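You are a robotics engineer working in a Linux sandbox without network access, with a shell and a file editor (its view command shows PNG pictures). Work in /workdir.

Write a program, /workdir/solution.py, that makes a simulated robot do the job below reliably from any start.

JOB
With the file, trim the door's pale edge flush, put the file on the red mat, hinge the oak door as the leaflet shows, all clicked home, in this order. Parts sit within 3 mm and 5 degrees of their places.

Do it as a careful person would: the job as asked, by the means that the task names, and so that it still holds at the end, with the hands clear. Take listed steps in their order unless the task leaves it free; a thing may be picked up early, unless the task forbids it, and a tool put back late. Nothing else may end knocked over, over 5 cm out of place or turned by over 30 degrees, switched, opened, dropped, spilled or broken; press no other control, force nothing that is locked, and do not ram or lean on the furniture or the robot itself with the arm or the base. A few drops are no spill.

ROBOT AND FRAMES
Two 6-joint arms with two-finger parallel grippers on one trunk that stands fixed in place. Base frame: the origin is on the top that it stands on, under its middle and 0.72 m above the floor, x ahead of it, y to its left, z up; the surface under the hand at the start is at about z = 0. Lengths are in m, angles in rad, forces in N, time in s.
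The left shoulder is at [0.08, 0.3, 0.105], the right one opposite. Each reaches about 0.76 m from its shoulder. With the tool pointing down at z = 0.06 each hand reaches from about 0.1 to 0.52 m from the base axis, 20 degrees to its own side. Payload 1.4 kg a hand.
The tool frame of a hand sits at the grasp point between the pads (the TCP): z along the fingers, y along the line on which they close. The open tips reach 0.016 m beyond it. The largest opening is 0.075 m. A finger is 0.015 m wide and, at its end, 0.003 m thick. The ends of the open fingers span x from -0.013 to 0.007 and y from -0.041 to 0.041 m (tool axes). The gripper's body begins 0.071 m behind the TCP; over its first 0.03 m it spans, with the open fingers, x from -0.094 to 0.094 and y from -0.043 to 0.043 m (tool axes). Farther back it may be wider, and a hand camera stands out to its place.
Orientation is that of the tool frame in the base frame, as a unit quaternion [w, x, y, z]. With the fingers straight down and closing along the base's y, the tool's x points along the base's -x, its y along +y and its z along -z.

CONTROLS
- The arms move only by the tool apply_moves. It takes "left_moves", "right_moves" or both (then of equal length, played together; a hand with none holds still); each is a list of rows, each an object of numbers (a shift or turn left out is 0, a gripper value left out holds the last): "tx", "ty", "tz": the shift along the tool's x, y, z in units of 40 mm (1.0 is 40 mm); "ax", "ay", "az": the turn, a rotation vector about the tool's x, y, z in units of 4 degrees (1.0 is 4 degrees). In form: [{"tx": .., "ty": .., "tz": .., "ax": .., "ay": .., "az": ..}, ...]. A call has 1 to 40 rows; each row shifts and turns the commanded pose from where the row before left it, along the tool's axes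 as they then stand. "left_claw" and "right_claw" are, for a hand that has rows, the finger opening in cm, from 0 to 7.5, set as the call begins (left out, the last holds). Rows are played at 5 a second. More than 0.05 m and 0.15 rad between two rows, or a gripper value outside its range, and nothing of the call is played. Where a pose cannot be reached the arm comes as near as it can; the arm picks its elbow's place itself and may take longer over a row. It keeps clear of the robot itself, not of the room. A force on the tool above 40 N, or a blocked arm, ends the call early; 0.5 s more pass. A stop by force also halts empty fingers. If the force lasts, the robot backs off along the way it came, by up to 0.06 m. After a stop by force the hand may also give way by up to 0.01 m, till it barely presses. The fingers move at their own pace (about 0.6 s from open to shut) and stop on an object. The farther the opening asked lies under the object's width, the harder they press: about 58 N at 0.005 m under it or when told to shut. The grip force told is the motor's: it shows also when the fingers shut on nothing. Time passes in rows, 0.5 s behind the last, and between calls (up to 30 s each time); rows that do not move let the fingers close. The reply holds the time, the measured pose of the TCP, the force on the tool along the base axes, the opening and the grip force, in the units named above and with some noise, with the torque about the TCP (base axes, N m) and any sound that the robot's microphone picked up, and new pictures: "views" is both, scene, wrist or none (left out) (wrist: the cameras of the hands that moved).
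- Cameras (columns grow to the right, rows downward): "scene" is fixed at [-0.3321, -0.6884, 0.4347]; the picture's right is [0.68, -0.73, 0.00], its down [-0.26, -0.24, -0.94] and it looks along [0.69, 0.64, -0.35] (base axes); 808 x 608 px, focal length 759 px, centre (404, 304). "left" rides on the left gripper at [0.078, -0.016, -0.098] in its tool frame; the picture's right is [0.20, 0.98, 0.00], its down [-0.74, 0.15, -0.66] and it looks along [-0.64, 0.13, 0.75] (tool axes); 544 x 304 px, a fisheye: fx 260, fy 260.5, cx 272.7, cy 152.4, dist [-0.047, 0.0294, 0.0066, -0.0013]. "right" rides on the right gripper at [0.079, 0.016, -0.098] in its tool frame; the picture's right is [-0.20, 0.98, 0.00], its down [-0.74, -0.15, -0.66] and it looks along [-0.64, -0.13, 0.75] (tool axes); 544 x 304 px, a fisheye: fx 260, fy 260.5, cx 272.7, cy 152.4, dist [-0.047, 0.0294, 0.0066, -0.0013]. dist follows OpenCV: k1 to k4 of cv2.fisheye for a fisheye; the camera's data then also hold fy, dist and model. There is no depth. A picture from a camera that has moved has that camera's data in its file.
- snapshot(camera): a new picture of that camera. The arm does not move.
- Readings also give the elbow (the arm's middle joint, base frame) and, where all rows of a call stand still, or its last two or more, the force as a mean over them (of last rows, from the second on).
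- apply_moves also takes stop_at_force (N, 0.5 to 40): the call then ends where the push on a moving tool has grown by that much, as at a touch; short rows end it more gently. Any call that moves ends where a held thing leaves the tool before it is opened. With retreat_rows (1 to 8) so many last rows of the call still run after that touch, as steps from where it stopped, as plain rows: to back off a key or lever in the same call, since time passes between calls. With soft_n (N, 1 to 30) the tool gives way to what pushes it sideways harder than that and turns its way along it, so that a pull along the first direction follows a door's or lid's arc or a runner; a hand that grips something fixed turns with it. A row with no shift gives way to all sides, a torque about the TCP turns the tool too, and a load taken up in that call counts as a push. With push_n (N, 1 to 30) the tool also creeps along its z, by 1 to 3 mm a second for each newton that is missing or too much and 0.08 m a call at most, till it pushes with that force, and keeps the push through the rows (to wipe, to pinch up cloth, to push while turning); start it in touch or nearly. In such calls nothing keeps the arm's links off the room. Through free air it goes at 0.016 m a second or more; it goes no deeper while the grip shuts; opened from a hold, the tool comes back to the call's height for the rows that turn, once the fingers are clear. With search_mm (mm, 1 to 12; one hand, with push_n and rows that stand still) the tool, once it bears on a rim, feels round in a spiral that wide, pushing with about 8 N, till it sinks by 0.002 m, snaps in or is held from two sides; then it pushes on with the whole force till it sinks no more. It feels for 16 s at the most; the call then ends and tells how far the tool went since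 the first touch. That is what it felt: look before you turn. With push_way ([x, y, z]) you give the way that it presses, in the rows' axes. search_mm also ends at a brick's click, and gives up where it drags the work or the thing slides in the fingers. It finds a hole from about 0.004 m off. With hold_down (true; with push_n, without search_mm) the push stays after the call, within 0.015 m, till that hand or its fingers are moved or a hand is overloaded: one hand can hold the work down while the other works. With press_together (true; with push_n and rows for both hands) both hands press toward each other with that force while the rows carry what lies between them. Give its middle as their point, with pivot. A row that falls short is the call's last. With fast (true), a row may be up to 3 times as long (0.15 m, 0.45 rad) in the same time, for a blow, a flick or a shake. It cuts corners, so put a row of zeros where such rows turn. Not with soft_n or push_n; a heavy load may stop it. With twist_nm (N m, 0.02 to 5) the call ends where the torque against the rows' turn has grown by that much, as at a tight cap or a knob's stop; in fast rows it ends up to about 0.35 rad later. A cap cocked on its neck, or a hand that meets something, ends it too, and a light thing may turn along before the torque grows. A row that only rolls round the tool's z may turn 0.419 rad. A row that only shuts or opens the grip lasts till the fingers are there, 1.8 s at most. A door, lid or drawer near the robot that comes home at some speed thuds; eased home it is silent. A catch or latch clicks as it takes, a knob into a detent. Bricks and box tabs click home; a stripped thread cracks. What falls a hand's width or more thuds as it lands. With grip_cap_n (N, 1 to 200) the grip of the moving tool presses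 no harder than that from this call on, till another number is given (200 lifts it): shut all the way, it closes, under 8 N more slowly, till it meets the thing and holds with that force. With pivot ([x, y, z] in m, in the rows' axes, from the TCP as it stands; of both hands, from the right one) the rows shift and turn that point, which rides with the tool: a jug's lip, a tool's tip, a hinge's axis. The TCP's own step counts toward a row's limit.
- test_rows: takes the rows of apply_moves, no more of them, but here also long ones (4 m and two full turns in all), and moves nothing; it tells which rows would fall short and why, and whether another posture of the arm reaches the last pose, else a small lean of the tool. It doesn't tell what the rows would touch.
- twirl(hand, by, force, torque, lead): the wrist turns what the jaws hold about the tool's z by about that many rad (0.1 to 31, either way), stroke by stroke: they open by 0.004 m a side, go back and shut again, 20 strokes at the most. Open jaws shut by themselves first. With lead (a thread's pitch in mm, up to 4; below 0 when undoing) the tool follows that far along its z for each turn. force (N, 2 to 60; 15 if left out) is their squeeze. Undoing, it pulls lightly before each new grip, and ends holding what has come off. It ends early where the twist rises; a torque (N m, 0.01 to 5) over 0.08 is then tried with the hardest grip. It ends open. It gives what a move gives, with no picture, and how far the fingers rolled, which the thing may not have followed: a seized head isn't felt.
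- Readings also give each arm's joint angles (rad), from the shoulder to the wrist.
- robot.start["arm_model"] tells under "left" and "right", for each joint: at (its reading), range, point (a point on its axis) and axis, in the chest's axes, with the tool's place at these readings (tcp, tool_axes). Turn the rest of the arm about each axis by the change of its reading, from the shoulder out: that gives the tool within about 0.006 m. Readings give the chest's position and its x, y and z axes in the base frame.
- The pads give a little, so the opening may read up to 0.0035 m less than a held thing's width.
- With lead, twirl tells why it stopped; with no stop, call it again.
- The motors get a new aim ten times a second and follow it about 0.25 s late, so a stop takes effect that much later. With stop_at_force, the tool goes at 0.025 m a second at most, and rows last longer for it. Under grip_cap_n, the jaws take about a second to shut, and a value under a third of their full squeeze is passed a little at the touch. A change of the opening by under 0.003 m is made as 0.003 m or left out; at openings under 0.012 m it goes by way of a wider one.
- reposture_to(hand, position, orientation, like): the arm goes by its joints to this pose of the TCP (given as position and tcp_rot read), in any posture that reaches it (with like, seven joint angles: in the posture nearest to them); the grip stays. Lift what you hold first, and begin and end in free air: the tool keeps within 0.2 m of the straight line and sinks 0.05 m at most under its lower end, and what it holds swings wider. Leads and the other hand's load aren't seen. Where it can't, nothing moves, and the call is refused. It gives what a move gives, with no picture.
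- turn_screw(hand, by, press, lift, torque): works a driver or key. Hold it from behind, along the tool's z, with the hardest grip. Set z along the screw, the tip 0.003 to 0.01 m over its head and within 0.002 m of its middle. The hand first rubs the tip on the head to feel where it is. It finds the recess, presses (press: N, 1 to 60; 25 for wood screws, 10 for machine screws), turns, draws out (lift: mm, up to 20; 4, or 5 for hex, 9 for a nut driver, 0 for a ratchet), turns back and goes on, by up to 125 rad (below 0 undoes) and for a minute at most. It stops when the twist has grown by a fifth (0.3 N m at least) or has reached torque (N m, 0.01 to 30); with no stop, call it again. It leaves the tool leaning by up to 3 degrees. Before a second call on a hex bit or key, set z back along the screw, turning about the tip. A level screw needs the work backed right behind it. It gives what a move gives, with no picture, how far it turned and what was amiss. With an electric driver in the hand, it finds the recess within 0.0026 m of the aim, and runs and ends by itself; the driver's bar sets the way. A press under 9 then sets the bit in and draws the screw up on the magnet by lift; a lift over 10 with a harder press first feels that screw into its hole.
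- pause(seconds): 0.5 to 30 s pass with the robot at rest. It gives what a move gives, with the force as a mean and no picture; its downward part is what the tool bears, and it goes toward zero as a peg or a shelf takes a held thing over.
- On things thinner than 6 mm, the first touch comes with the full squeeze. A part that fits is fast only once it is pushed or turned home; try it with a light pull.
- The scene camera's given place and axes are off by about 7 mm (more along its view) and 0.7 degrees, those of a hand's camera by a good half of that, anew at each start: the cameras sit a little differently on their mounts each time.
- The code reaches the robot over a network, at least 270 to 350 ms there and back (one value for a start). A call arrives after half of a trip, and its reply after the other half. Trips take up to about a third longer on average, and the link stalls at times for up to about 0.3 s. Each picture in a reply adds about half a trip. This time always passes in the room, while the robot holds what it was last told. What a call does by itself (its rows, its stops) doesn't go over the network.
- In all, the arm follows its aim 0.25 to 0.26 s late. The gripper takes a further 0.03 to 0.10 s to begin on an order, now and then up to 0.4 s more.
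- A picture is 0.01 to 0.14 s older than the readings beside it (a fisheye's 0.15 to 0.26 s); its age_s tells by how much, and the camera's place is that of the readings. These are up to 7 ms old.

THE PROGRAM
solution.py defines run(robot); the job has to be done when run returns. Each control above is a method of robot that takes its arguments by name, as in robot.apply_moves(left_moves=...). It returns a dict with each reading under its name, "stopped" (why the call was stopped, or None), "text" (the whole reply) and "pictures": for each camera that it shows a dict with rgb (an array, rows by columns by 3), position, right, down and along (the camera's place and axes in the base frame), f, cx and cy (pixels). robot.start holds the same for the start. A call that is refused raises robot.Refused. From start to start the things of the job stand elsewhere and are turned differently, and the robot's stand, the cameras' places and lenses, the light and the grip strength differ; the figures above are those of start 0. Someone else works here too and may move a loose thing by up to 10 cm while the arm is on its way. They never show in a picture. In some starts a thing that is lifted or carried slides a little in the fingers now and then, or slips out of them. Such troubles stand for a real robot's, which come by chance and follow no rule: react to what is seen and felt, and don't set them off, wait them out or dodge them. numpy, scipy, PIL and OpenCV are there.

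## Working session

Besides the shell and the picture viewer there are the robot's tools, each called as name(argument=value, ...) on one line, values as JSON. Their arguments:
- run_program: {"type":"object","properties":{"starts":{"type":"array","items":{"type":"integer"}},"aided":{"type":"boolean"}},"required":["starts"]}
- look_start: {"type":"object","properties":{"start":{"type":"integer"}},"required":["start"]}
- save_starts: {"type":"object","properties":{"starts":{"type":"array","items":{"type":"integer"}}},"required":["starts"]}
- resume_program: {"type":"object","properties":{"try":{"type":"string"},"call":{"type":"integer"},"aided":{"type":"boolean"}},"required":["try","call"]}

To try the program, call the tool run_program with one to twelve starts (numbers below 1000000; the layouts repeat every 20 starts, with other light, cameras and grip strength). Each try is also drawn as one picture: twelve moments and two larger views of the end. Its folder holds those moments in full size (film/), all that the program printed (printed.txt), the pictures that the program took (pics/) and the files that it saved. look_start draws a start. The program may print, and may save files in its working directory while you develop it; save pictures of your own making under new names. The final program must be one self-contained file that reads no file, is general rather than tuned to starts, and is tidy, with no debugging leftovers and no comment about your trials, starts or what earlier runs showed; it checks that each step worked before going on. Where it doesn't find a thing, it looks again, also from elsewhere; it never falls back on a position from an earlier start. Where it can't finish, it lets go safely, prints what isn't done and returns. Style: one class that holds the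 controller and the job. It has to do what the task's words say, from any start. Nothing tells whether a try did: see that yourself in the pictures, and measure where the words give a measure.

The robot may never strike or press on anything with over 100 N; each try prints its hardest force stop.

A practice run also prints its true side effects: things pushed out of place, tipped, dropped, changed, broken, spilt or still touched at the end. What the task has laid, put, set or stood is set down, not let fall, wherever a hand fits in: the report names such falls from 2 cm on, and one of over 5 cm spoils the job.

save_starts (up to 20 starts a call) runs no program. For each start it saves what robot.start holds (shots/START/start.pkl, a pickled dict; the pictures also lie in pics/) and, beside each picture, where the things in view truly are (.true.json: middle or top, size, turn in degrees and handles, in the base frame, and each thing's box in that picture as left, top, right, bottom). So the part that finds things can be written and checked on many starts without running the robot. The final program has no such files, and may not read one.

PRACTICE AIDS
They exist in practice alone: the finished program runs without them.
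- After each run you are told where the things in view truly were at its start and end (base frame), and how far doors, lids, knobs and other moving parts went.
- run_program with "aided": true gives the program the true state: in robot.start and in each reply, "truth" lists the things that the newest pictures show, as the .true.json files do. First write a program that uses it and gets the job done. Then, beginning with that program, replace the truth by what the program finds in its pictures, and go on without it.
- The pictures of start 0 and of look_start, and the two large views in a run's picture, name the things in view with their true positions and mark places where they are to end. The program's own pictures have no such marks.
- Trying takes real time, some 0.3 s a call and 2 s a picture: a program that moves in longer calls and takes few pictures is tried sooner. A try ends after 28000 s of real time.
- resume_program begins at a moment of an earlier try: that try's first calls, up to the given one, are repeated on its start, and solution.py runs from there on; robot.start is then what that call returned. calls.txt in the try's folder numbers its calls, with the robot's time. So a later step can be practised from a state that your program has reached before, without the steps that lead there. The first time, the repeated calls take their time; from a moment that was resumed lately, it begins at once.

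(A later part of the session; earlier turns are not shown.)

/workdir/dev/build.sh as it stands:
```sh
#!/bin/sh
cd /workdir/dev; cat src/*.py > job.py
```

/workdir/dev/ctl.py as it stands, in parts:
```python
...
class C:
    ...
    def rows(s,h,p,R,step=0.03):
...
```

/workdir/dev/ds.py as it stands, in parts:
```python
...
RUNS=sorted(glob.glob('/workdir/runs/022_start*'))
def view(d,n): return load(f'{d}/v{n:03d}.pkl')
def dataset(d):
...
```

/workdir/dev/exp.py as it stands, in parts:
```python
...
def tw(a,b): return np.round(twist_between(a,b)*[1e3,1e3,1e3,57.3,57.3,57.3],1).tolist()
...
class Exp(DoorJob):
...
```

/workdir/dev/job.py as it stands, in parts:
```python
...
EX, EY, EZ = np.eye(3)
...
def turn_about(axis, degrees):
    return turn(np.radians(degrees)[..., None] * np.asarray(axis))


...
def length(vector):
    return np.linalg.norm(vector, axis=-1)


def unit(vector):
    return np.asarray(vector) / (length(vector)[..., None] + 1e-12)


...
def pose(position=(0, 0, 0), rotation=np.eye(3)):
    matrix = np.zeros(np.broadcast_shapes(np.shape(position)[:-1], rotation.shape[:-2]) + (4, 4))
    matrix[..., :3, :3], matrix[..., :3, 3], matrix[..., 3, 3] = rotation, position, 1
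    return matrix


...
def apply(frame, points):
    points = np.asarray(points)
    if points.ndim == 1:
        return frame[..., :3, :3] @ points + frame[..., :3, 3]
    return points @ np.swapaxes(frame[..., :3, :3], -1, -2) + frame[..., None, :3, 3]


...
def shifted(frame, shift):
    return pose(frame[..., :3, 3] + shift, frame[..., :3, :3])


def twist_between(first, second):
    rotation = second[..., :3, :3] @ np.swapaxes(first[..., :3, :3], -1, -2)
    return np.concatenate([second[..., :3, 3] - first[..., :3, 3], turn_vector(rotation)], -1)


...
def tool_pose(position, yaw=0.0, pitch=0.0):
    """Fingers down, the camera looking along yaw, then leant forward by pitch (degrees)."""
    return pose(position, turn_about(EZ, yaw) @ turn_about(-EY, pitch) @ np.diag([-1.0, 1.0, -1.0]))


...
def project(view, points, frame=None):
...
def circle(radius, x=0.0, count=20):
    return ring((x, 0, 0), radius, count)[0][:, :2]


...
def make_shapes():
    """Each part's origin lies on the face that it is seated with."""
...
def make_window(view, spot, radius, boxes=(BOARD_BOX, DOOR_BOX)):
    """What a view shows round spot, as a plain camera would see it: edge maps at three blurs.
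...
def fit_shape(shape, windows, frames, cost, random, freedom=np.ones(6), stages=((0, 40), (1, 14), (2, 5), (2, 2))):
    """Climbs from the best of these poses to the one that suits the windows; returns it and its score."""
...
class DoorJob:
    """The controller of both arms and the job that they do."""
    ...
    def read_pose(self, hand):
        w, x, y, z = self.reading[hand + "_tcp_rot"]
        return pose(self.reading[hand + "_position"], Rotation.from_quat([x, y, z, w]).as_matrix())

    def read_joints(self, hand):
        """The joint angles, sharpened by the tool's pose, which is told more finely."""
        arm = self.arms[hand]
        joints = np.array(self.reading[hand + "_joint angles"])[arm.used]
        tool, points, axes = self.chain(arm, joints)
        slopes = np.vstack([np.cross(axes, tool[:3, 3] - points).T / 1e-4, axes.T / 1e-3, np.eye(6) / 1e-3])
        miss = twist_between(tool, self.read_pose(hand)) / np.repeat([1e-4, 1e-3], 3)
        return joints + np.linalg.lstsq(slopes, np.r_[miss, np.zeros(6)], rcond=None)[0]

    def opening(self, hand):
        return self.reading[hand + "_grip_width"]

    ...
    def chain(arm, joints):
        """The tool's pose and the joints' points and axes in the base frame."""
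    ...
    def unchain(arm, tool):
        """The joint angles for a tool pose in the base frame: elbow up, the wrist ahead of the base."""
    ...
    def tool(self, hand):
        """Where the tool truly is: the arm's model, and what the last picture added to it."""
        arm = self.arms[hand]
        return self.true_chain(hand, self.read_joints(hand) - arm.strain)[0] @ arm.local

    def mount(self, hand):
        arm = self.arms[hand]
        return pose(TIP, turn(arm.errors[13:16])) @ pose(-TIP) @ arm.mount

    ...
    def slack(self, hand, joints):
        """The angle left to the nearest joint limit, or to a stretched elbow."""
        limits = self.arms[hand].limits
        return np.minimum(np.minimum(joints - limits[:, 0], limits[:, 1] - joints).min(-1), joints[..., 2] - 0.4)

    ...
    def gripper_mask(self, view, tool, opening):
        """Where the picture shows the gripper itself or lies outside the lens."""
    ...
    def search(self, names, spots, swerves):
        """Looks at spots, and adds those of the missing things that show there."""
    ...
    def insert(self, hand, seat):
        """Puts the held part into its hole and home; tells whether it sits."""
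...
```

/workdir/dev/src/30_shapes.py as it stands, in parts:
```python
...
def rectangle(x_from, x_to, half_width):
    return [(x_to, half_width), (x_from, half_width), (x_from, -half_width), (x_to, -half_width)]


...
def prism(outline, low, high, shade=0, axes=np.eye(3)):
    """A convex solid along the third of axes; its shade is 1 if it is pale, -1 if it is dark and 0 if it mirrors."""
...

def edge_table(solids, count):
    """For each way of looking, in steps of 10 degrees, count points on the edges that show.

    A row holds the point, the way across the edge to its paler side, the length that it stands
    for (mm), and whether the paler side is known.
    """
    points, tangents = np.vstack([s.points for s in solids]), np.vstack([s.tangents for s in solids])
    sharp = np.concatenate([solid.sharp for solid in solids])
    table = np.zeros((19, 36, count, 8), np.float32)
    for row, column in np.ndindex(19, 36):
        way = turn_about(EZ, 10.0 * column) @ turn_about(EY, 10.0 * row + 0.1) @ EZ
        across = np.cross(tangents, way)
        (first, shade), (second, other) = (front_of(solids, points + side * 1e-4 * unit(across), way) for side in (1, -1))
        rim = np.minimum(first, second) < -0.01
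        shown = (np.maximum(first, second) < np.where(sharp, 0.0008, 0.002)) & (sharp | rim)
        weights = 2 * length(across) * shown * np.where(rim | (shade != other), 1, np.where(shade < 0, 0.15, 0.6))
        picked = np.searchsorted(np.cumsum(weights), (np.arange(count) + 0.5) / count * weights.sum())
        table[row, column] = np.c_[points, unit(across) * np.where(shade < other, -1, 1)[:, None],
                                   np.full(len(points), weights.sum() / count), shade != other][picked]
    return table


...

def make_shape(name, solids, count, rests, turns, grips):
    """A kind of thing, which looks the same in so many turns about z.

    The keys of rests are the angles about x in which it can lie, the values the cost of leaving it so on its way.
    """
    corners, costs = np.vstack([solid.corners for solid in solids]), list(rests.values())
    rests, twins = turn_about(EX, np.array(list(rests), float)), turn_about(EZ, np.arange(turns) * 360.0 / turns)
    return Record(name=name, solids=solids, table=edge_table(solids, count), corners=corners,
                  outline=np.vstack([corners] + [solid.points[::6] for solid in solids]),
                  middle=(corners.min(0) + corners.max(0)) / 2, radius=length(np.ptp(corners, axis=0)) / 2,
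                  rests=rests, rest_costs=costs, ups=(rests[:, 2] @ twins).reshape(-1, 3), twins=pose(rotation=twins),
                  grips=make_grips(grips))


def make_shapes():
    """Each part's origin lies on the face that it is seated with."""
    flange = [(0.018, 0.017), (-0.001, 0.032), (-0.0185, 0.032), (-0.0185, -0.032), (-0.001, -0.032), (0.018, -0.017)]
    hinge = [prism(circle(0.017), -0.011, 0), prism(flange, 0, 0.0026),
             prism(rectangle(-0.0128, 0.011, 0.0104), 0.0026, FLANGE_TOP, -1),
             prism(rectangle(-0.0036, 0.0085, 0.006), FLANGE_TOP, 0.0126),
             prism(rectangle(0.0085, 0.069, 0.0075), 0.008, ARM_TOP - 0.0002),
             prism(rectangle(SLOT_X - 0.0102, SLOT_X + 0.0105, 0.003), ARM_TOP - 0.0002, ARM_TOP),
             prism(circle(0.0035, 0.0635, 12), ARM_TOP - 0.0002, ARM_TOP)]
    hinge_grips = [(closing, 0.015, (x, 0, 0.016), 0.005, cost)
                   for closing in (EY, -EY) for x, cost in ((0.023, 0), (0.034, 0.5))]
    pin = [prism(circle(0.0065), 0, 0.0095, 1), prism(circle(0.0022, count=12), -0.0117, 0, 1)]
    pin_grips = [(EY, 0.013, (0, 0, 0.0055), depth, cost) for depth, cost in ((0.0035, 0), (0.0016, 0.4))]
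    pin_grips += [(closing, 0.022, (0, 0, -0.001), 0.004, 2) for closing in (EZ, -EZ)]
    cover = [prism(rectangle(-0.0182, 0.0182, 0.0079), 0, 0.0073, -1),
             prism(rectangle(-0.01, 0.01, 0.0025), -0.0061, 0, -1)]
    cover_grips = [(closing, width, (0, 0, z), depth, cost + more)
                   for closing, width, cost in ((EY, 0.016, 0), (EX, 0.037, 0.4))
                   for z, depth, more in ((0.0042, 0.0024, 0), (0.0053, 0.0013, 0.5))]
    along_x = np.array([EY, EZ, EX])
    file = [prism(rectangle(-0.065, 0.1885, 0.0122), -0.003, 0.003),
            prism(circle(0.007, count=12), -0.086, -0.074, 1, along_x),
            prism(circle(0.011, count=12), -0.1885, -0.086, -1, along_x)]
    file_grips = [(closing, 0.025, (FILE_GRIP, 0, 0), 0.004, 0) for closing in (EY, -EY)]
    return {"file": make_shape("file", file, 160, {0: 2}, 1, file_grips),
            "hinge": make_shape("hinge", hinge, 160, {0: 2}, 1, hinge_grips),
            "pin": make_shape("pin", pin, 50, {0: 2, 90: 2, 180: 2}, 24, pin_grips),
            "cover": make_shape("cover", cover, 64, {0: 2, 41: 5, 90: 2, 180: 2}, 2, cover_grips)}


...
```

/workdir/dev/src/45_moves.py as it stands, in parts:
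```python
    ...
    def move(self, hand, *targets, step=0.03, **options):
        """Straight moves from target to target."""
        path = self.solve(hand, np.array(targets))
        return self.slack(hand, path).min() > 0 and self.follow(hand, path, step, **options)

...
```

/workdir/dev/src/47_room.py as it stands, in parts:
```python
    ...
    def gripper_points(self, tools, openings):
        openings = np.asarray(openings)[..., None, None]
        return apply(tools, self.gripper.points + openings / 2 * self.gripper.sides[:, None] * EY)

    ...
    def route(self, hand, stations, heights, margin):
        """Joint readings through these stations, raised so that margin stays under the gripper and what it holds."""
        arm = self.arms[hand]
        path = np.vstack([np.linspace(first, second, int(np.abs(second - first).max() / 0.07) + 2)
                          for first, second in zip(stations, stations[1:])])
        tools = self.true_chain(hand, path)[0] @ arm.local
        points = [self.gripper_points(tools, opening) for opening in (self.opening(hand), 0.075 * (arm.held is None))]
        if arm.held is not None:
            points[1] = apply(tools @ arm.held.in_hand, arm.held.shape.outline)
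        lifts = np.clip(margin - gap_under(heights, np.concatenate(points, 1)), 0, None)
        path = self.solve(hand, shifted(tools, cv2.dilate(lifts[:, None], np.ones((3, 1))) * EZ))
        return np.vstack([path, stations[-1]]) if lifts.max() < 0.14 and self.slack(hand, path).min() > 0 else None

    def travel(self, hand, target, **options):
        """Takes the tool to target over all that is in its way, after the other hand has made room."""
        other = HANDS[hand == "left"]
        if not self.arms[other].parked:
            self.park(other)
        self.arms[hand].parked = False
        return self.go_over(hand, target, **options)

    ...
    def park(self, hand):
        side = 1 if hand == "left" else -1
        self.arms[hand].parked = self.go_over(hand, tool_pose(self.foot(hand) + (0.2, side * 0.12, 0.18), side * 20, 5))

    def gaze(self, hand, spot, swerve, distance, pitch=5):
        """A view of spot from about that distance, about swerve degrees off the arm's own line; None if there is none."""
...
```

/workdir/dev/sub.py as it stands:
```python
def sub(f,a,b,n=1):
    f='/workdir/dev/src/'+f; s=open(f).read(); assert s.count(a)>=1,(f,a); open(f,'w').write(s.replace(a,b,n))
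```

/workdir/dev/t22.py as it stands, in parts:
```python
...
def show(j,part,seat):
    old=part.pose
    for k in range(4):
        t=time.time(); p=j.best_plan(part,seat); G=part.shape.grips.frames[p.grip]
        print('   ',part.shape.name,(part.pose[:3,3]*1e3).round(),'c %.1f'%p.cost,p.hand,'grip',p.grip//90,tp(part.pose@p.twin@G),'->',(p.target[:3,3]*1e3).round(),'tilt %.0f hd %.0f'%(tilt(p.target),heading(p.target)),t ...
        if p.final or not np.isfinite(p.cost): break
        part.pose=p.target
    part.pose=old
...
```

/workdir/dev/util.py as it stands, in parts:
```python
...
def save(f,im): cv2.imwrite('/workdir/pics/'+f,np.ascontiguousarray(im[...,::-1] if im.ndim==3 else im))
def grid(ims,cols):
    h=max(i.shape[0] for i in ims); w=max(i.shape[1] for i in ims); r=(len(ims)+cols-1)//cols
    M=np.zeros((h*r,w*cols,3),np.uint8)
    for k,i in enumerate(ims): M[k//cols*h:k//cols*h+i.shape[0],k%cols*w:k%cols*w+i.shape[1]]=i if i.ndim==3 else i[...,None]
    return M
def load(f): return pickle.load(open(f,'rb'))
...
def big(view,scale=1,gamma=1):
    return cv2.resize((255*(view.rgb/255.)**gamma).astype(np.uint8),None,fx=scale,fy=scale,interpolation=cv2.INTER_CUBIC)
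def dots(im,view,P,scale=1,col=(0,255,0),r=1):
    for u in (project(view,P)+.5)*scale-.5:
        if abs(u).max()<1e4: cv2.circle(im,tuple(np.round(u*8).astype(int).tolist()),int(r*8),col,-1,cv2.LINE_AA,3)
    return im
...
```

View /workdir/pics/b.png

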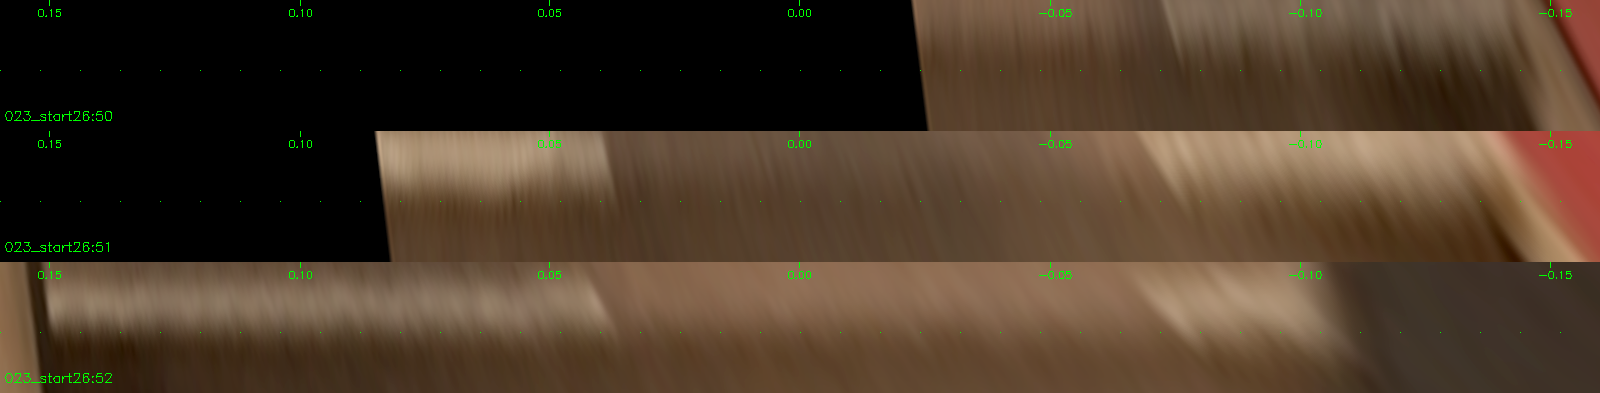

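View /workdir/pics/a.png

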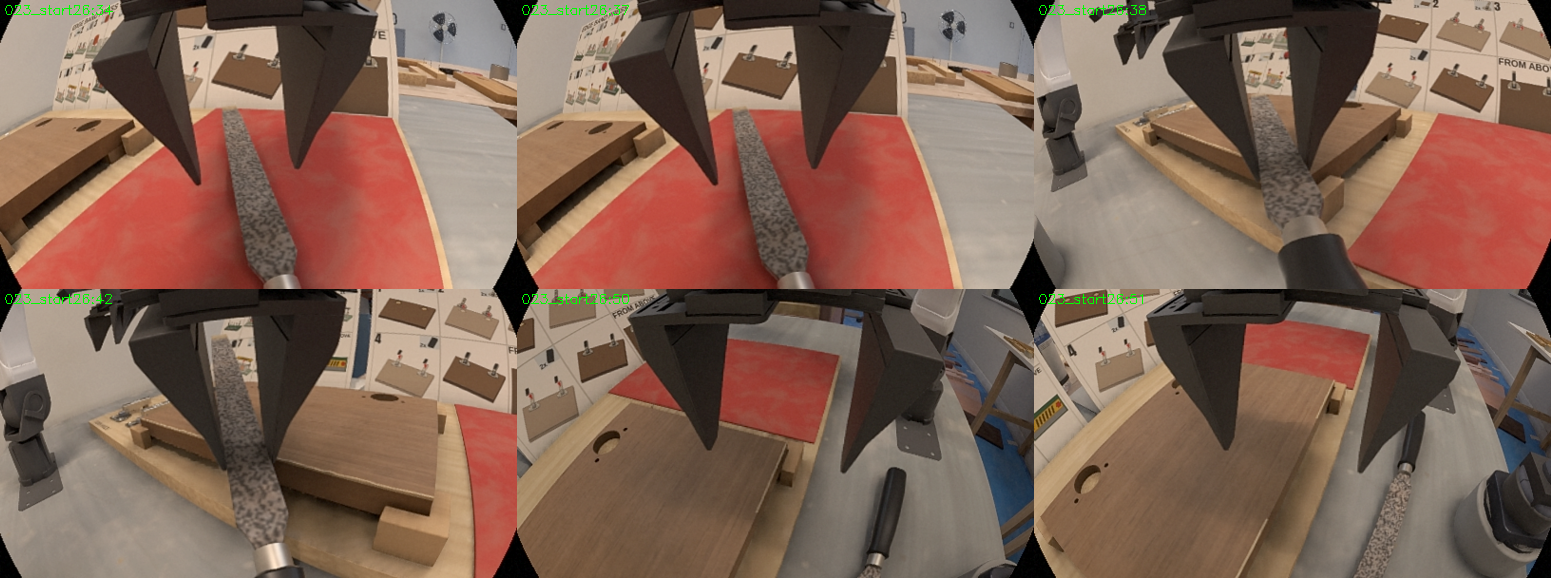

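```bash
cd /workdir/dev; export OMP_NUM_THREADS=1; cat > tv.py <<'E'
from exp import *
SH=make_shapes()
def getv(run,n,j=None):
    d=glob.glob(f'/workdir/runs/{run}*')[0]; v=load(f'{d}/v{n:03d}.pkl'); v.smooth=cv2.GaussianBlur(v.rgb.astype(np.float32),(0,0),.7)
    v.gripper=DoorJob.gripper_mask(None,v,v.tool,v.opening); return v
def overlay(v,items,scale=2,crop=None,gamma=.8):
    im=big(v,scale,gamma)
    for shape,F,col in items:
        way=unit((v.frame[:3,3]-apply(F,shape.middle))@F[:3,:3]); rows=shape.table[round(np.degrees(np.arccos(way[2]))/10),round(np.degrees(np.arctan2(way[1],way[0]))/10)%36]
        dots(im,v,apply(F,rows[:,:3]),scale,col,.9)
    if crop is not None:
        P,h=crop; c=np.round((project(v,P)+.5)*scale).astype(int); h*=scale; im=np.pad(im,((2*h,)*2,(2*h,)*2,(0,0)))[c[1]+h:c[1]+3*h,c[0]+h:c[0]+3*h]
    return im[::-1,::-1].copy()
def label(im,t): cv2.putText(im,t,(3,13),0,.45,(0,255,0)); return im
E
python - <<'E'
from tv import *
ims=[]
for n in (38,39,42):
    v=getv('023_start26',n); F=v.tool@v.held[1]
    ims.append(overlay(v,[(SH['file'],F,(0,255,0))],2,(apply(v.tool,TIP),150)))
save('a.png',grid(ims,3))
E
```

```text
(no output)
```

View /workdir/pics/a.png

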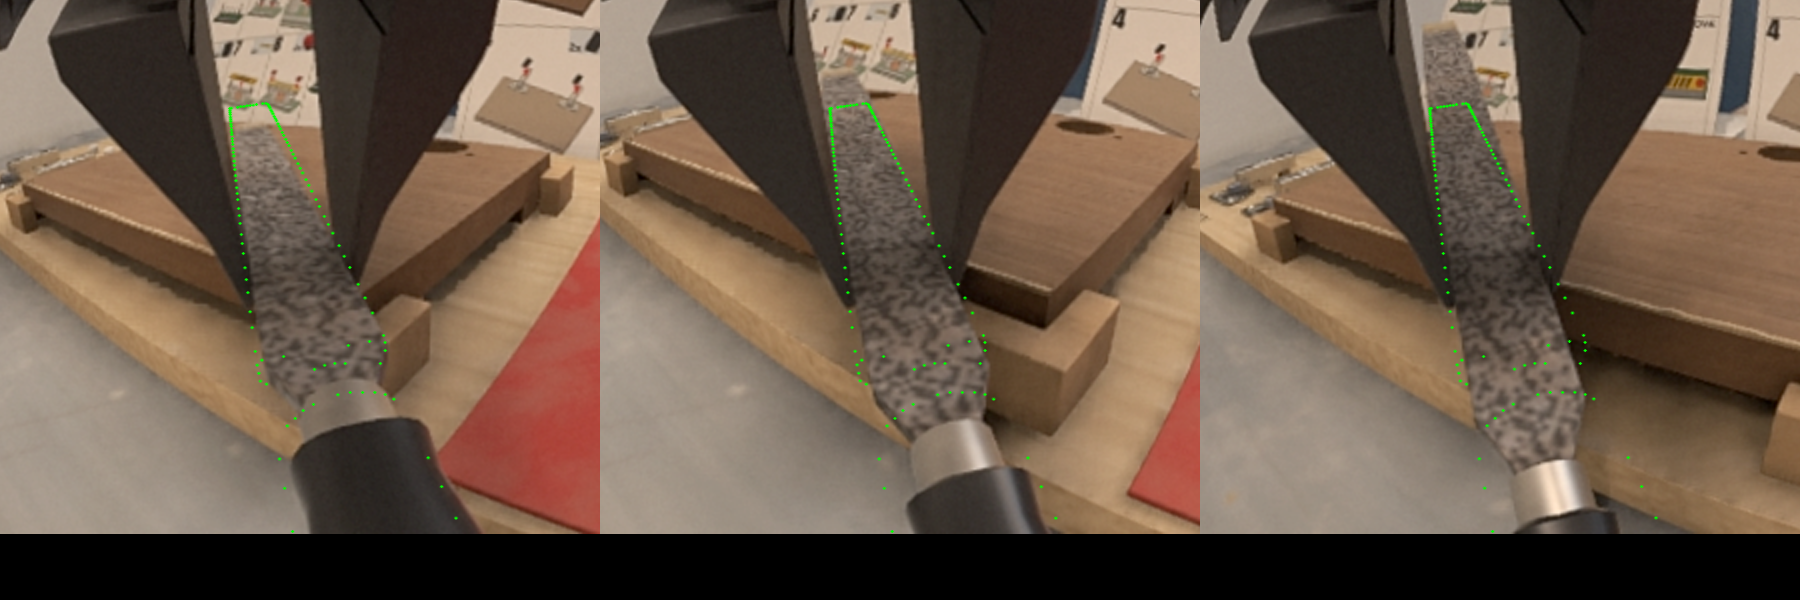

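```bash
cd /workdir/dev; export OMP_NUM_THREADS=1; python - <<'E'
from sub import sub
sub('30_shapes.py','''def edge_table(solids, count):
    """For each way of looking, in steps of 10 degrees, count points on the edges that show.
''','''def edge_table(solids, count, middle, radius):
    """For each way of looking, in steps of 10 degrees, count points within radius of middle on the edges that show.
''')
sub('30_shapes.py','''    sharp = np.concatenate([solid.sharp for solid in solids])
''','''    near = length(points - middle) <= radius
    points, tangents, sharp = points[near], tangents[near], np.concatenate([solid.sharp for solid in solids])[near]
''')
sub('30_shapes.py','''def make_shape(name, solids, count, rests, turns, grips):''','''def make_shape(name, solids, count, rests, turns, grips, focus=None):''')
sub('30_shapes.py','''the values the cost of leaving it so on its way.
''','''the values the cost of leaving it so on its way.
    Focus is the middle and radius of the piece that is sought in pictures, if that is not all of it.
''')
sub('30_shapes.py','''    return Record(name=name, solids=solids, table=edge_table(solids, count), corners=corners,
''','''    middle, radius = focus or ((corners.min(0) + corners.max(0)) / 2, length(np.ptp(corners, axis=0)) / 2)
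    return Record(name=name, solids=solids, table=edge_table(solids, count, middle, radius), corners=corners,
''')
sub('30_shapes.py','''                  middle=(corners.min(0) + corners.max(0)) / 2, radius=length(np.ptp(corners, axis=0)) / 2,
''','''                  middle=middle, radius=radius,
''')
sub('30_shapes.py','{0: 2}, 1, file_grips)','{0: 2}, 1, file_grips, (-0.06 * EX, 0.04))')
sub('30_shapes.py','''    file = [prism(rectangle(-0.065, 0.1885, 0.0122), -0.003, 0.003),
''','''    blade = [(0.1885, 0.012), (-0.06, 0.012), (-0.074, 0.005), (-0.074, -0.005), (-0.06, -0.012), (0.1885, -0.012)]
    file = [prism(blade, -0.003, 0.003),
''')
E
sh build.sh; python - <<'E'
from tv import *
ims=[]
for n in (33,37,38,39,42,49):
    v=getv('023_start26',n); t=[t for t in v.truth if t['name']=='file'][0]; tl=t['tilt']
    F=pose(np.array(t['centre'])-v.origin,turn_about(EZ,t['yaw'])@turn_about(EY,{33:1.3,37:1.3,38:-1.,39:-8.,42:-19.,49:1.3}[n])); print(t)
    ims.append(overlay(v,[(SH['file'],F,(0,255,0))],3,(apply(F,-.068*EX),70)))
save('a.png',grid(ims,3))
E
```

```text
{'name': 'file', 'centre': [0.369, -0.275, 0.028], 'size': [0.377, 0.025, 0.022], 'yaw': 30.0, 'tilt': 1, 'foot_top_z': [0.013, 0.044]}
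{'name': 'file', 'centre': [0.369, -0.275, 0.028], 'size': [0.377, 0.025, 0.022], 'yaw': 30.0, 'tilt': 1, 'foot_top_z': [0.013, 0.044]}
{'name': 'file', 'centre': [0.216, -0.1, 0.066], 'size': [0.377, 0.025, 0.022], 'yaw': 51.0, 'tilt': 1, 'foot_top_z': [0.054, 0.079]}
{'name': 'file', 'centre': [0.216, -0.068, 0.056], 'size': [0.377, 0.025, 0.022], 'yaw': 52.0, 'tilt': 8, 'foot_top_z': [0.021, 0.09]}
{'name': 'file', 'centre': [0.21, -0.008, 0.069], 'size': [0.377, 0.025, 0.022], 'yaw': 50.0, 'tilt': 19, 'foot_top_z': [-0.002, 0.141]}
{'name': 'file', 'centre': [0.128, 0.033, 0.007], 'size': [0.377, 0.025, 0.022], 'yaw': 82.0, 'tilt': 1, 'foot_top_z': [-0.008, 0.023]}
```

View /workdir/pics/a.png

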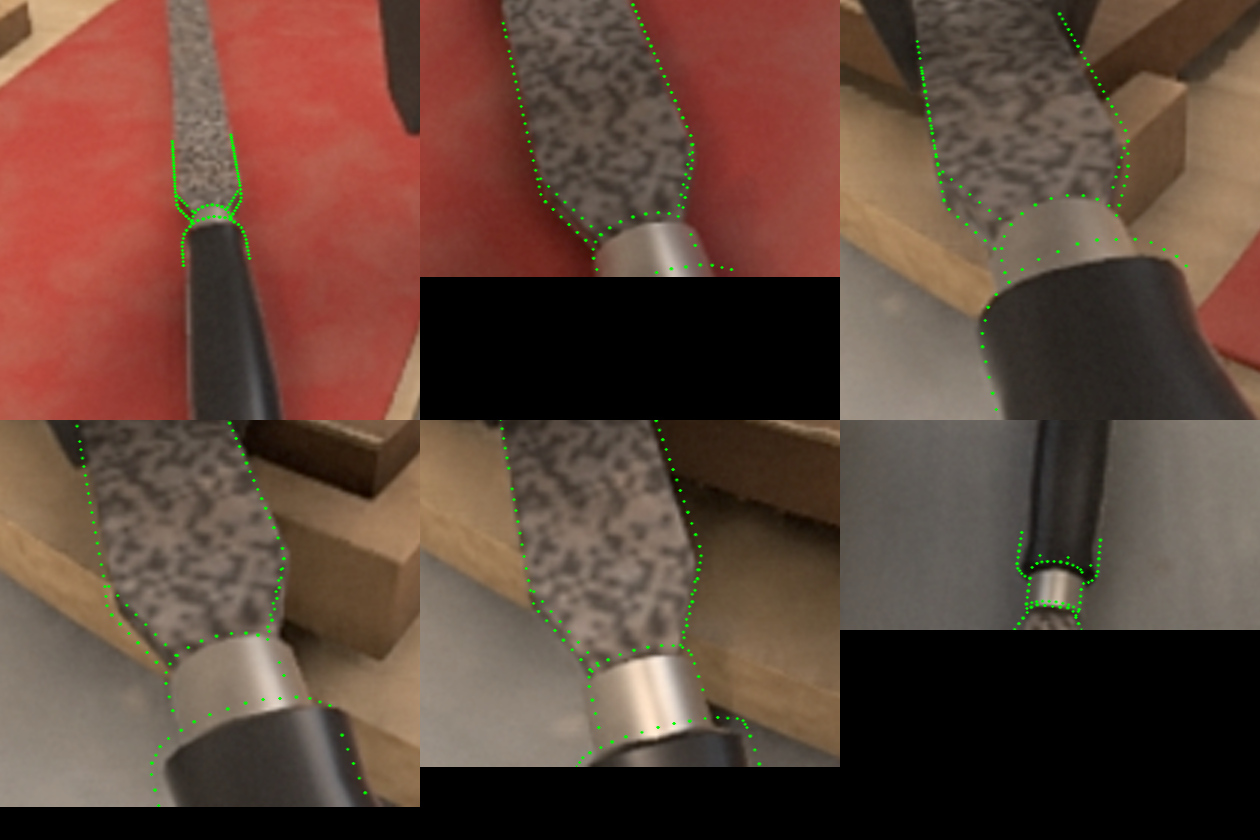

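```bash
cd /workdir/dev; export OMP_NUM_THREADS=1; cat > t25.py <<'E'
from tv import *
D=[]
for n in (33,34,37,38,39,42,49):
    v=getv('023_start26',n); t=[t for t in v.truth if t['name']=='file'][0]
    F=pose(np.array(t['centre'])-v.origin,turn_about(EZ,t['yaw'])@turn_about(EY,{38:-1.,39:-8.,42:-19.}.get(n,1.3)))
    D.append((make_window(v,apply(F,-.06*EX),.05),F))
ax=np.array([EY,EZ,EX])
def build(p):
    w,th,ts,nw,fr,f0,f1,hr=p/1000
    S=[prism([(.1885,w),(-ts,w),(-f0,nw),(-f0,-nw),(-ts,-w),(.1885,-w)],-th,th),prism(circle(fr,count=12),-f1,-f0,1,ax),prism(circle(hr,count=12),-.1885,-f1,-1,ax)]
    return Record(table=edge_table(S,100,-.06*EX,.04),middle=-.06*EX,radius=.04)
def score(p):
    sh=build(p); out=[]
    for w,F in D:
        c=lambda f:(length(twist_between(F,f)/[5e-4,5e-4,5e-4,.01,.01,.01])**2)*.5
        out.append(fit_shape(sh,[w],F[None],c,np.random.default_rng(0),stages=((1,1),(1,1),(2,1),(2,1)))[1])
    return np.array(out)
p=np.array([11.8,2.7,60,5,6.5,74,86,9.5]); best=score(p); print(best)
for step in (.6,.3):
  for i in range(8):
    for s in (1,-1):
        q=p.copy(); q[i]+=s*step*(2 if i in(2,3) else 1); r=score(q)
        if r.sum()>best.sum(): p,best=q,r; break
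  print(p,best)
E
time python t25.py
```

```text
[42.76 41.11 43.72 10.84 28.78 41.01 14.58]
[11.8  2.7 60.   5.   6.5 74.6 86.   9.5] [44.8  41.24 42.44  8.98 26.14 44.13 17.66]
[11.8  2.7 60.   5.   6.5 74.6 86.   9.5] [44.8  41.24 42.44  8.98 26.14 44.13 17.66]
real	0m19.089s
user	0m18.618s
sys	0m0.077s
```

```bash
cd /workdir/dev; python - <<'E'
from sub import sub
sub('30_shapes.py','''    blade = [(0.1885, 0.012), (-0.06, 0.012), (-0.074, 0.005), (-0.074, -0.005), (-0.06, -0.012), (0.1885, -0.012)]
    file = [prism(blade, -0.003, 0.003),
            prism(circle(0.007, count=12), -0.086, -0.074, 1, along_x),
            prism(circle(0.011, count=12), -0.1885, -0.086, -1, along_x)]
''','''    blade = [(0.1885, 0.0118), (-0.06, 0.0118), (-0.0746, 0.005), (-0.0746, -0.005), (-0.06, -0.0118), (0.1885, -0.0118)]
    file = [prism(blade, -0.0027, 0.0027), prism(circle(0.0065, count=12), -0.086, -0.0746, 1, along_x),
            prism(circle(0.0095, count=12), -0.14, -0.086, -1, along_x),
            prism(circle(0.011, count=12), -0.1885, -0.14, -1, along_x)]
''')
sub('30_shapes.py','file, 160,','file, 100,')
sub('47_room.py','''        return np.vstack([path, stations[-1]]) if lifts.max() < 0.14 and self.slack(hand, path).min() > 0 else None''','''        fits = lifts.max() < 0.14 and self.slack(hand, path).min() > min(self.slack(hand, stations[0]) - 0.005, 0)
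        return np.vstack([path, stations[-1]]) if fits else None''')
sub('45_moves.py','''        return self.slack(hand, path).min() > 0 and''','''        return self.slack(hand, path).min() > 0 and''')
sub('47_room.py','''        if not self.arms[other].parked:
            self.park(other)
        self.arms[hand].parked = False
''','''        if not self.arms[other].parked and not self.park(other):
            return False
        self.arms[hand].parked = False
''')
sub('47_room.py','''side * 20, 5))
''','''side * 20, 5))
        return self.arms[hand].parked
''')
E
sh build.sh; cat > ../solution.py <<'E'
import sys,re; sys.path.insert(0,'/workdir/dev')
from exp import *
def probe(j,h,T0,way,n=38,step=.004):
    """T0 nominal base frame pose; one long row to it, then small rows"""
    arm=j.arms[h]; here=j.chain(arm,arm.aim)[0]; t=twist_between(here,T0); A=here[:3,:3].T
    rows=[dict(zip(("tx","ty","tz","ax","ay","az"),np.r_[A@t[:3]/.04,np.degrees(A@t[3:])/4].tolist()))]
    d=T0[:3,:3].T@way*step/.04; rows+=[dict(tx=d[0],ty=d[1],tz=d[2])]*n
    o=j.robot.r.test_rows(**{h+'_moves':rows}); m=re.search(r'row (\d+)[^\n]*',o['text'])
    if not m: return 'free '+o['text'][:80]
    k=int(m.group(1)); T=shifted(T0,way*step*(k-1)); c=apply(T,arm.mount[:3,3])-arm.points[0]*(1,1,0); q=j.unchain(arm,T)
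    P=j.gripper_points(T,j.opening(h))[:-27]-arm.points[0]*(1,1,0); r=length(P[:,:2]); i=r.argmin()
    return 'k%d tcp r%.3f cam r%.3f z%.3f grip r%.3f z%.3f q%s %s'%(k,length((T[:3,3]-arm.points[0])[:2]),length(c[:2]),c[2],r[i],P[i,2],np.round(q,2).tolist(),m.group(0)[:70])
def run(robot):
    j=Exp(robot,resume='/workdir/runs/023_start26/ck_trim.pkl'); h='right'; arm=j.arms[h]
    arm.aim=j.read_joints(h)
    print('w',j.opening(h))
    for yaw in (50,30,70): print(yaw,probe(j,h,tool_pose((.2,-.06,.05),yaw,27),-EY))
    if j.opening(h)<.05: return
    h='left'; arm=j.arms[h]
    for b,z,rel,p in [(0,.02,0,0),(0,.06,0,0),(0,.12,0,0),(0,.02,0,25),(0,.02,0,45),(0,.02,0,-20),(0,.02,0,-40),(-45,.02,0,-40),(-45,.02,45,-30),(-45,.02,90,0),(-45,.02,90,-40),(-45,.02,90,40),(-45,.02,-90,0),(-45,.02,-115,0),(-45,.02,60,0),(-80,.02,0,0),(-80,.06,0,25),(60,.02,0,0)]:
        u=turn_about(EZ,float(b))@EX; r0=.19 if p<-10 else .25
        print(b,z,rel,p,probe(j,h,tool_pose(arm.points[0]*(1,1,0)+u*r0+z*EZ,b+rel,p),-u))
    T=j.read_pose(h); q=j.read_joints(h); t0=j.reading['time']
    o=robot.reposture_to(hand=h,position=list(j.reading[h+'_position']),orientation=list(j.reading[h+'_tcp_rot']),like=list(j.reading[h+'_joint angles'])); j.reading=o
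    print(tw(T,j.read_pose(h)),o['time']-t0,o['text'][-300:])
E
```

```text
(no output)
```

resume_program(try="023_start26", call=49, aided=true)

```text
start 26: the program ran to its end; ended at 259 s after 3 calls; force stops 0; side effects: hd file is still touched; picture: runs/024_start26/film.png
truly, at the start (base frame, m): file middle [0.369, -0.275, 0.028], turned 30.0 degrees; small oak door middle [0.319, 0.03, 0.041], turned -90.0 degrees; red mat top [0.369, -0.275, 0.021], turned -90.0 degrees; cup hinge middle [0.275, 0.265, 0.023], turned -90.0 degrees; cup hinge middle [0.275, 0.365, 0.023], turned -90.0 degrees; expanding pin middle [0.369, 0.24, 0.017], turned -90.0 degrees; expanding pin middle [0.369, 0.285, 0.017], turned -90.0 degrees; arm cover middle [0.444, 0.265, 0.019], turned -90.0 degrees; expanding pin middle [0.369, 0.33, 0.017], turned -90.0 degrees; expanding pin middle [0.369, 0.375, 0.017], turned -90.0 degrees; arm cover middle [0.444, 0.315, 0.019], turned -90.0 degrees; press leaflet middle [0.644, 0.255, 0.133], turned -90.0 degrees; hinge leaflet middle [0.644, -0.195, 0.133], turned -90.0 degrees; door job board middle [0.369, 0.03, 0.021], turned -90.0 degrees
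truly, at the end (base frame, m): file middle [0.216, -0.1, 0.066], turned 51.0 degrees; small oak door middle [0.319, 0.03, 0.041], turned -90.0 degrees; red mat top [0.369, -0.275, 0.021], turned -90.0 degrees; cup hinge middle [0.275, 0.265, 0.023], turned -90.0 degrees; cup hinge middle [0.275, 0.365, 0.023], turned -90.0 degrees; expanding pin middle [0.369, 0.24, 0.017], turned -90.0 degrees; expanding pin middle [0.369, 0.285, 0.017], turned -90.0 degrees; arm cover middle [0.444, 0.265, 0.019], turned -90.0 degrees; expanding pin middle [0.369, 0.33, 0.017], turned -90.0 degrees; expanding pin middle [0.369, 0.375, 0.017], turned -90.0 degrees; arm cover middle [0.444, 0.315, 0.019], turned -90.0 degrees; door job board middle [0.369, 0.03, 0.021], turned -90.0 degrees; press leaflet middle [0.644, 0.255, 0.133], turned -90.0 degrees; hinge leaflet middle [0.644, -0.195, 0.133], turned -90.0 degrees
w 0.0223
50 k24 tcp r0.204 cam r0.095 z0.097 grip r0.112 z0.248 q[0.8, -0.53, 2.54, 0.67, 1.54, -0.06] row 24, 25, 26, 27, 28, 29, 30, 31, 32, 33, 34, 35, 36, 37, 38, 39 (ro
30 k31 tcp r0.184 cam r0.085 z0.097 grip r0.086 z0.248 q[0.75, -0.62, 2.57, 0.73, 1.67, 0.21] row 31, 32, 33, 34, 35, 36, 37, 38, 39 (row 31: the arm would meet the
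70 free every row is in reach
```

resume_program(try="023_start26", call=38, aided=true)

```text
start 26: the program ran to its end; ended at 233 s after 22 calls; force stops 0; side effects: none; picture: runs/025_start26/film.png
truly, at the start (base frame, m): file middle [0.369, -0.275, 0.028], turned 30.0 degrees; small oak door middle [0.319, 0.03, 0.041], turned -90.0 degrees; red mat top [0.369, -0.275, 0.021], turned -90.0 degrees; cup hinge middle [0.275, 0.265, 0.023], turned -90.0 degrees; cup hinge middle [0.275, 0.365, 0.023], turned -90.0 degrees; expanding pin middle [0.369, 0.24, 0.017], turned -90.0 degrees; expanding pin middle [0.369, 0.285, 0.017], turned -90.0 degrees; arm cover middle [0.444, 0.265, 0.019], turned -90.0 degrees; expanding pin middle [0.369, 0.33, 0.017], turned -90.0 degrees; expanding pin middle [0.369, 0.375, 0.017], turned -90.0 degrees; arm cover middle [0.444, 0.315, 0.019], turned -90.0 degrees; press leaflet middle [0.644, 0.255, 0.133], turned -90.0 degrees; hinge leaflet middle [0.644, -0.195, 0.133], turned -90.0 degrees; door job board middle [0.369, 0.03, 0.021], turned -90.0 degrees
truly, at the end (base frame, m): file middle [0.369, -0.275, 0.028], turned 30.0 degrees; small oak door middle [0.319, 0.03, 0.041], turned -90.0 degrees; red mat top [0.369, -0.275, 0.021], turned -90.0 degrees; cup hinge middle [0.275, 0.265, 0.023], turned -90.0 degrees; cup hinge middle [0.275, 0.365, 0.023], turned -90.0 degrees; expanding pin middle [0.369, 0.24, 0.017], turned -90.0 degrees; expanding pin middle [0.369, 0.285, 0.017], turned -90.0 degrees; arm cover middle [0.444, 0.265, 0.019], turned -90.0 degrees; expanding pin middle [0.369, 0.33, 0.017], turned -90.0 degrees; expanding pin middle [0.369, 0.375, 0.017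], turned -90.0 degrees; arm cover middle [0.444, 0.315, 0.019], turned -90.0 degrees; press leaflet middle [0.644, 0.255, 0.133], turned -90.0 degrees; door job board middle [0.369, 0.03, 0.021], turned -90.0 degrees
0.234 cam r0.109 z0.031 grip r0.091 z0.179 q[0.0, -0.64, 2.84, 0.16, 1.57, -0.0] row 5, 6, 7, 8, 9, 10, 11, 12, 13, 14, 15, 16, 17, 18, 19, 20, 21, 22,
0 0.02 0 -20 free every row is in reach
0 0.02 0 -40 free every row is in reach
-45 0.02 0 -40 k1 tcp r0.190 cam r0.191 z0.146 grip r0.179 z0.012 q[0.79, 0.61, 1.81, 1.42, 1.57, -0.0] row 1, 2, 3, 4, 5, 6, 7, 8, 9, 10, 11, 12, 13, 14, 15, 16, 17, 18, 19,
-45 0.02 45 -30 k1 tcp r0.190 cam r0.188 z0.144 grip r0.153 z0.009 q[0.48, 0.37, 2.05, 1.2, 1.34, 0.43] row 1, 2, 3, 4, 5, 6, 7, 8, 9, 10, 11, 12, 13, 14 (row 1: joint 4 at i
-45 0.02 90 0 k1 tcp r0.250 cam r0.278 z0.117 grip r0.186 z0.063 q[0.61, 0.02, 2.23, 0.89, 1.57, 1.4] row 1, 2, 3, 4, 5, 6, 7, 8, 9, 10, 11, 12, 13, 14, 15, 16, 17, 18, 19,
-45 0.02 90 -40 k1 tcp r0.190 cam r0.206 z0.146 grip r0.128 z0.057 q[0.15, 0.26, 2.32, 1.03, 1.03, 0.8] row 1, 2, 3, 4, 5, 6, 7, 8, 9, 10, 11, 12, 13, 14 (row 1: joint 4 at i
-45 0.02 90 40 k1 tcp r0.250 cam r0.293 z0.042 grip r0.186 z0.068 q[1.07, 0.13, 2.17, 1.07, 2.24, 1.94] row 1, 2, 3, 4, 5, 6, 7, 8, 9, 10, 11, 12, 13, 14, 15, 16, 17, 18, 19,
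-45 0.02 -90 0 k1 tcp r0.250 cam r0.248 z0.117 grip r0.186 z0.063 q[0.96, 0.02, 2.23, 0.89, 1.57, -1.4] row 1, 2, 3, 4, 5, 6, 7, 8, 9, 10, 11, 12, 13, 14, 15, 16, 17, 18, 19,
-45 0.02 -115 0 k1 tcp r0.250 cam r0.282 z0.117 grip r0.170 z0.063 q[0.96, -0.05, 2.3, 0.89, 1.57, -1.84] row 1, 2, 3, 4, 5, 6, 7, 8, 9, 10, 11, 12, 13, 14, 15, 16, 17, 18, 19,
-45 0.02 60 0 k1 tcp r0.250 cam r0.236 z0.117 grip r0.193 z0.063 q[0.65, 0.1, 2.15, 0.89, 1.57, 0.91] row 1, 2, 3, 4, 5, 6, 7, 8, 9, 10, 11, 12, 13, 14, 15, 16, 17, 18, 19,
-80 0.02 0 0 k1 tcp r0.250 cam r0.170 z0.117 grip r0.236 z0.088 q[1.4, 0.17, 2.07, 0.9, 1.57, -0.0] row 1, 2, 3, 4, 5, 6, 7, 8, 9, 10, 11, 12, 13, 14, 15, 16, 17, 18, 19,
-80 0.06 0 25 k1 tcp r0.250 cam r0.137 z0.113 grip r0.166 z0.262 q[1.4, -0.29, 2.35, 0.65, 1.57, -0.0] row 1, 2, 3, 4, 5, 6, 7, 8, 9, 10, 11, 12, 13, 14, 15, 16, 17, 18, 19,
60 0.02 0 0 k1 tcp r0.250 cam r0.170 z0.117 grip r0.236 z0.088 q[-1.05, 0.17, 2.07, 0.9, 1.57, -0.0] row 1, 2, 3, 4, 5, 6, 7, 8, 9, 10, 11, 12, 13, 14, 15, 16, 17, 18, 19,
[-0.1, 0.0, -0.2, -0.0, 0.1, 0.0] 9.599999999999994 
right_ft_torque: [-0.01, -0.01, -0.03]
right_grip_width: 0.075
right_gripper_force: 0.1
right_joint angles: [-0.517, -0.468, 0.0, 2.084, 1.389, 1.21, -1.107]
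right_elbow: [-0.026, -0.2508, 0.341]
chest position: [-0.0, -0.0001, 0.1049]
chest axes: [[1.0, 0.0, 0.0], [0.0, 1.0, 0.0], [0.0, 0.0, 1.0]]
```

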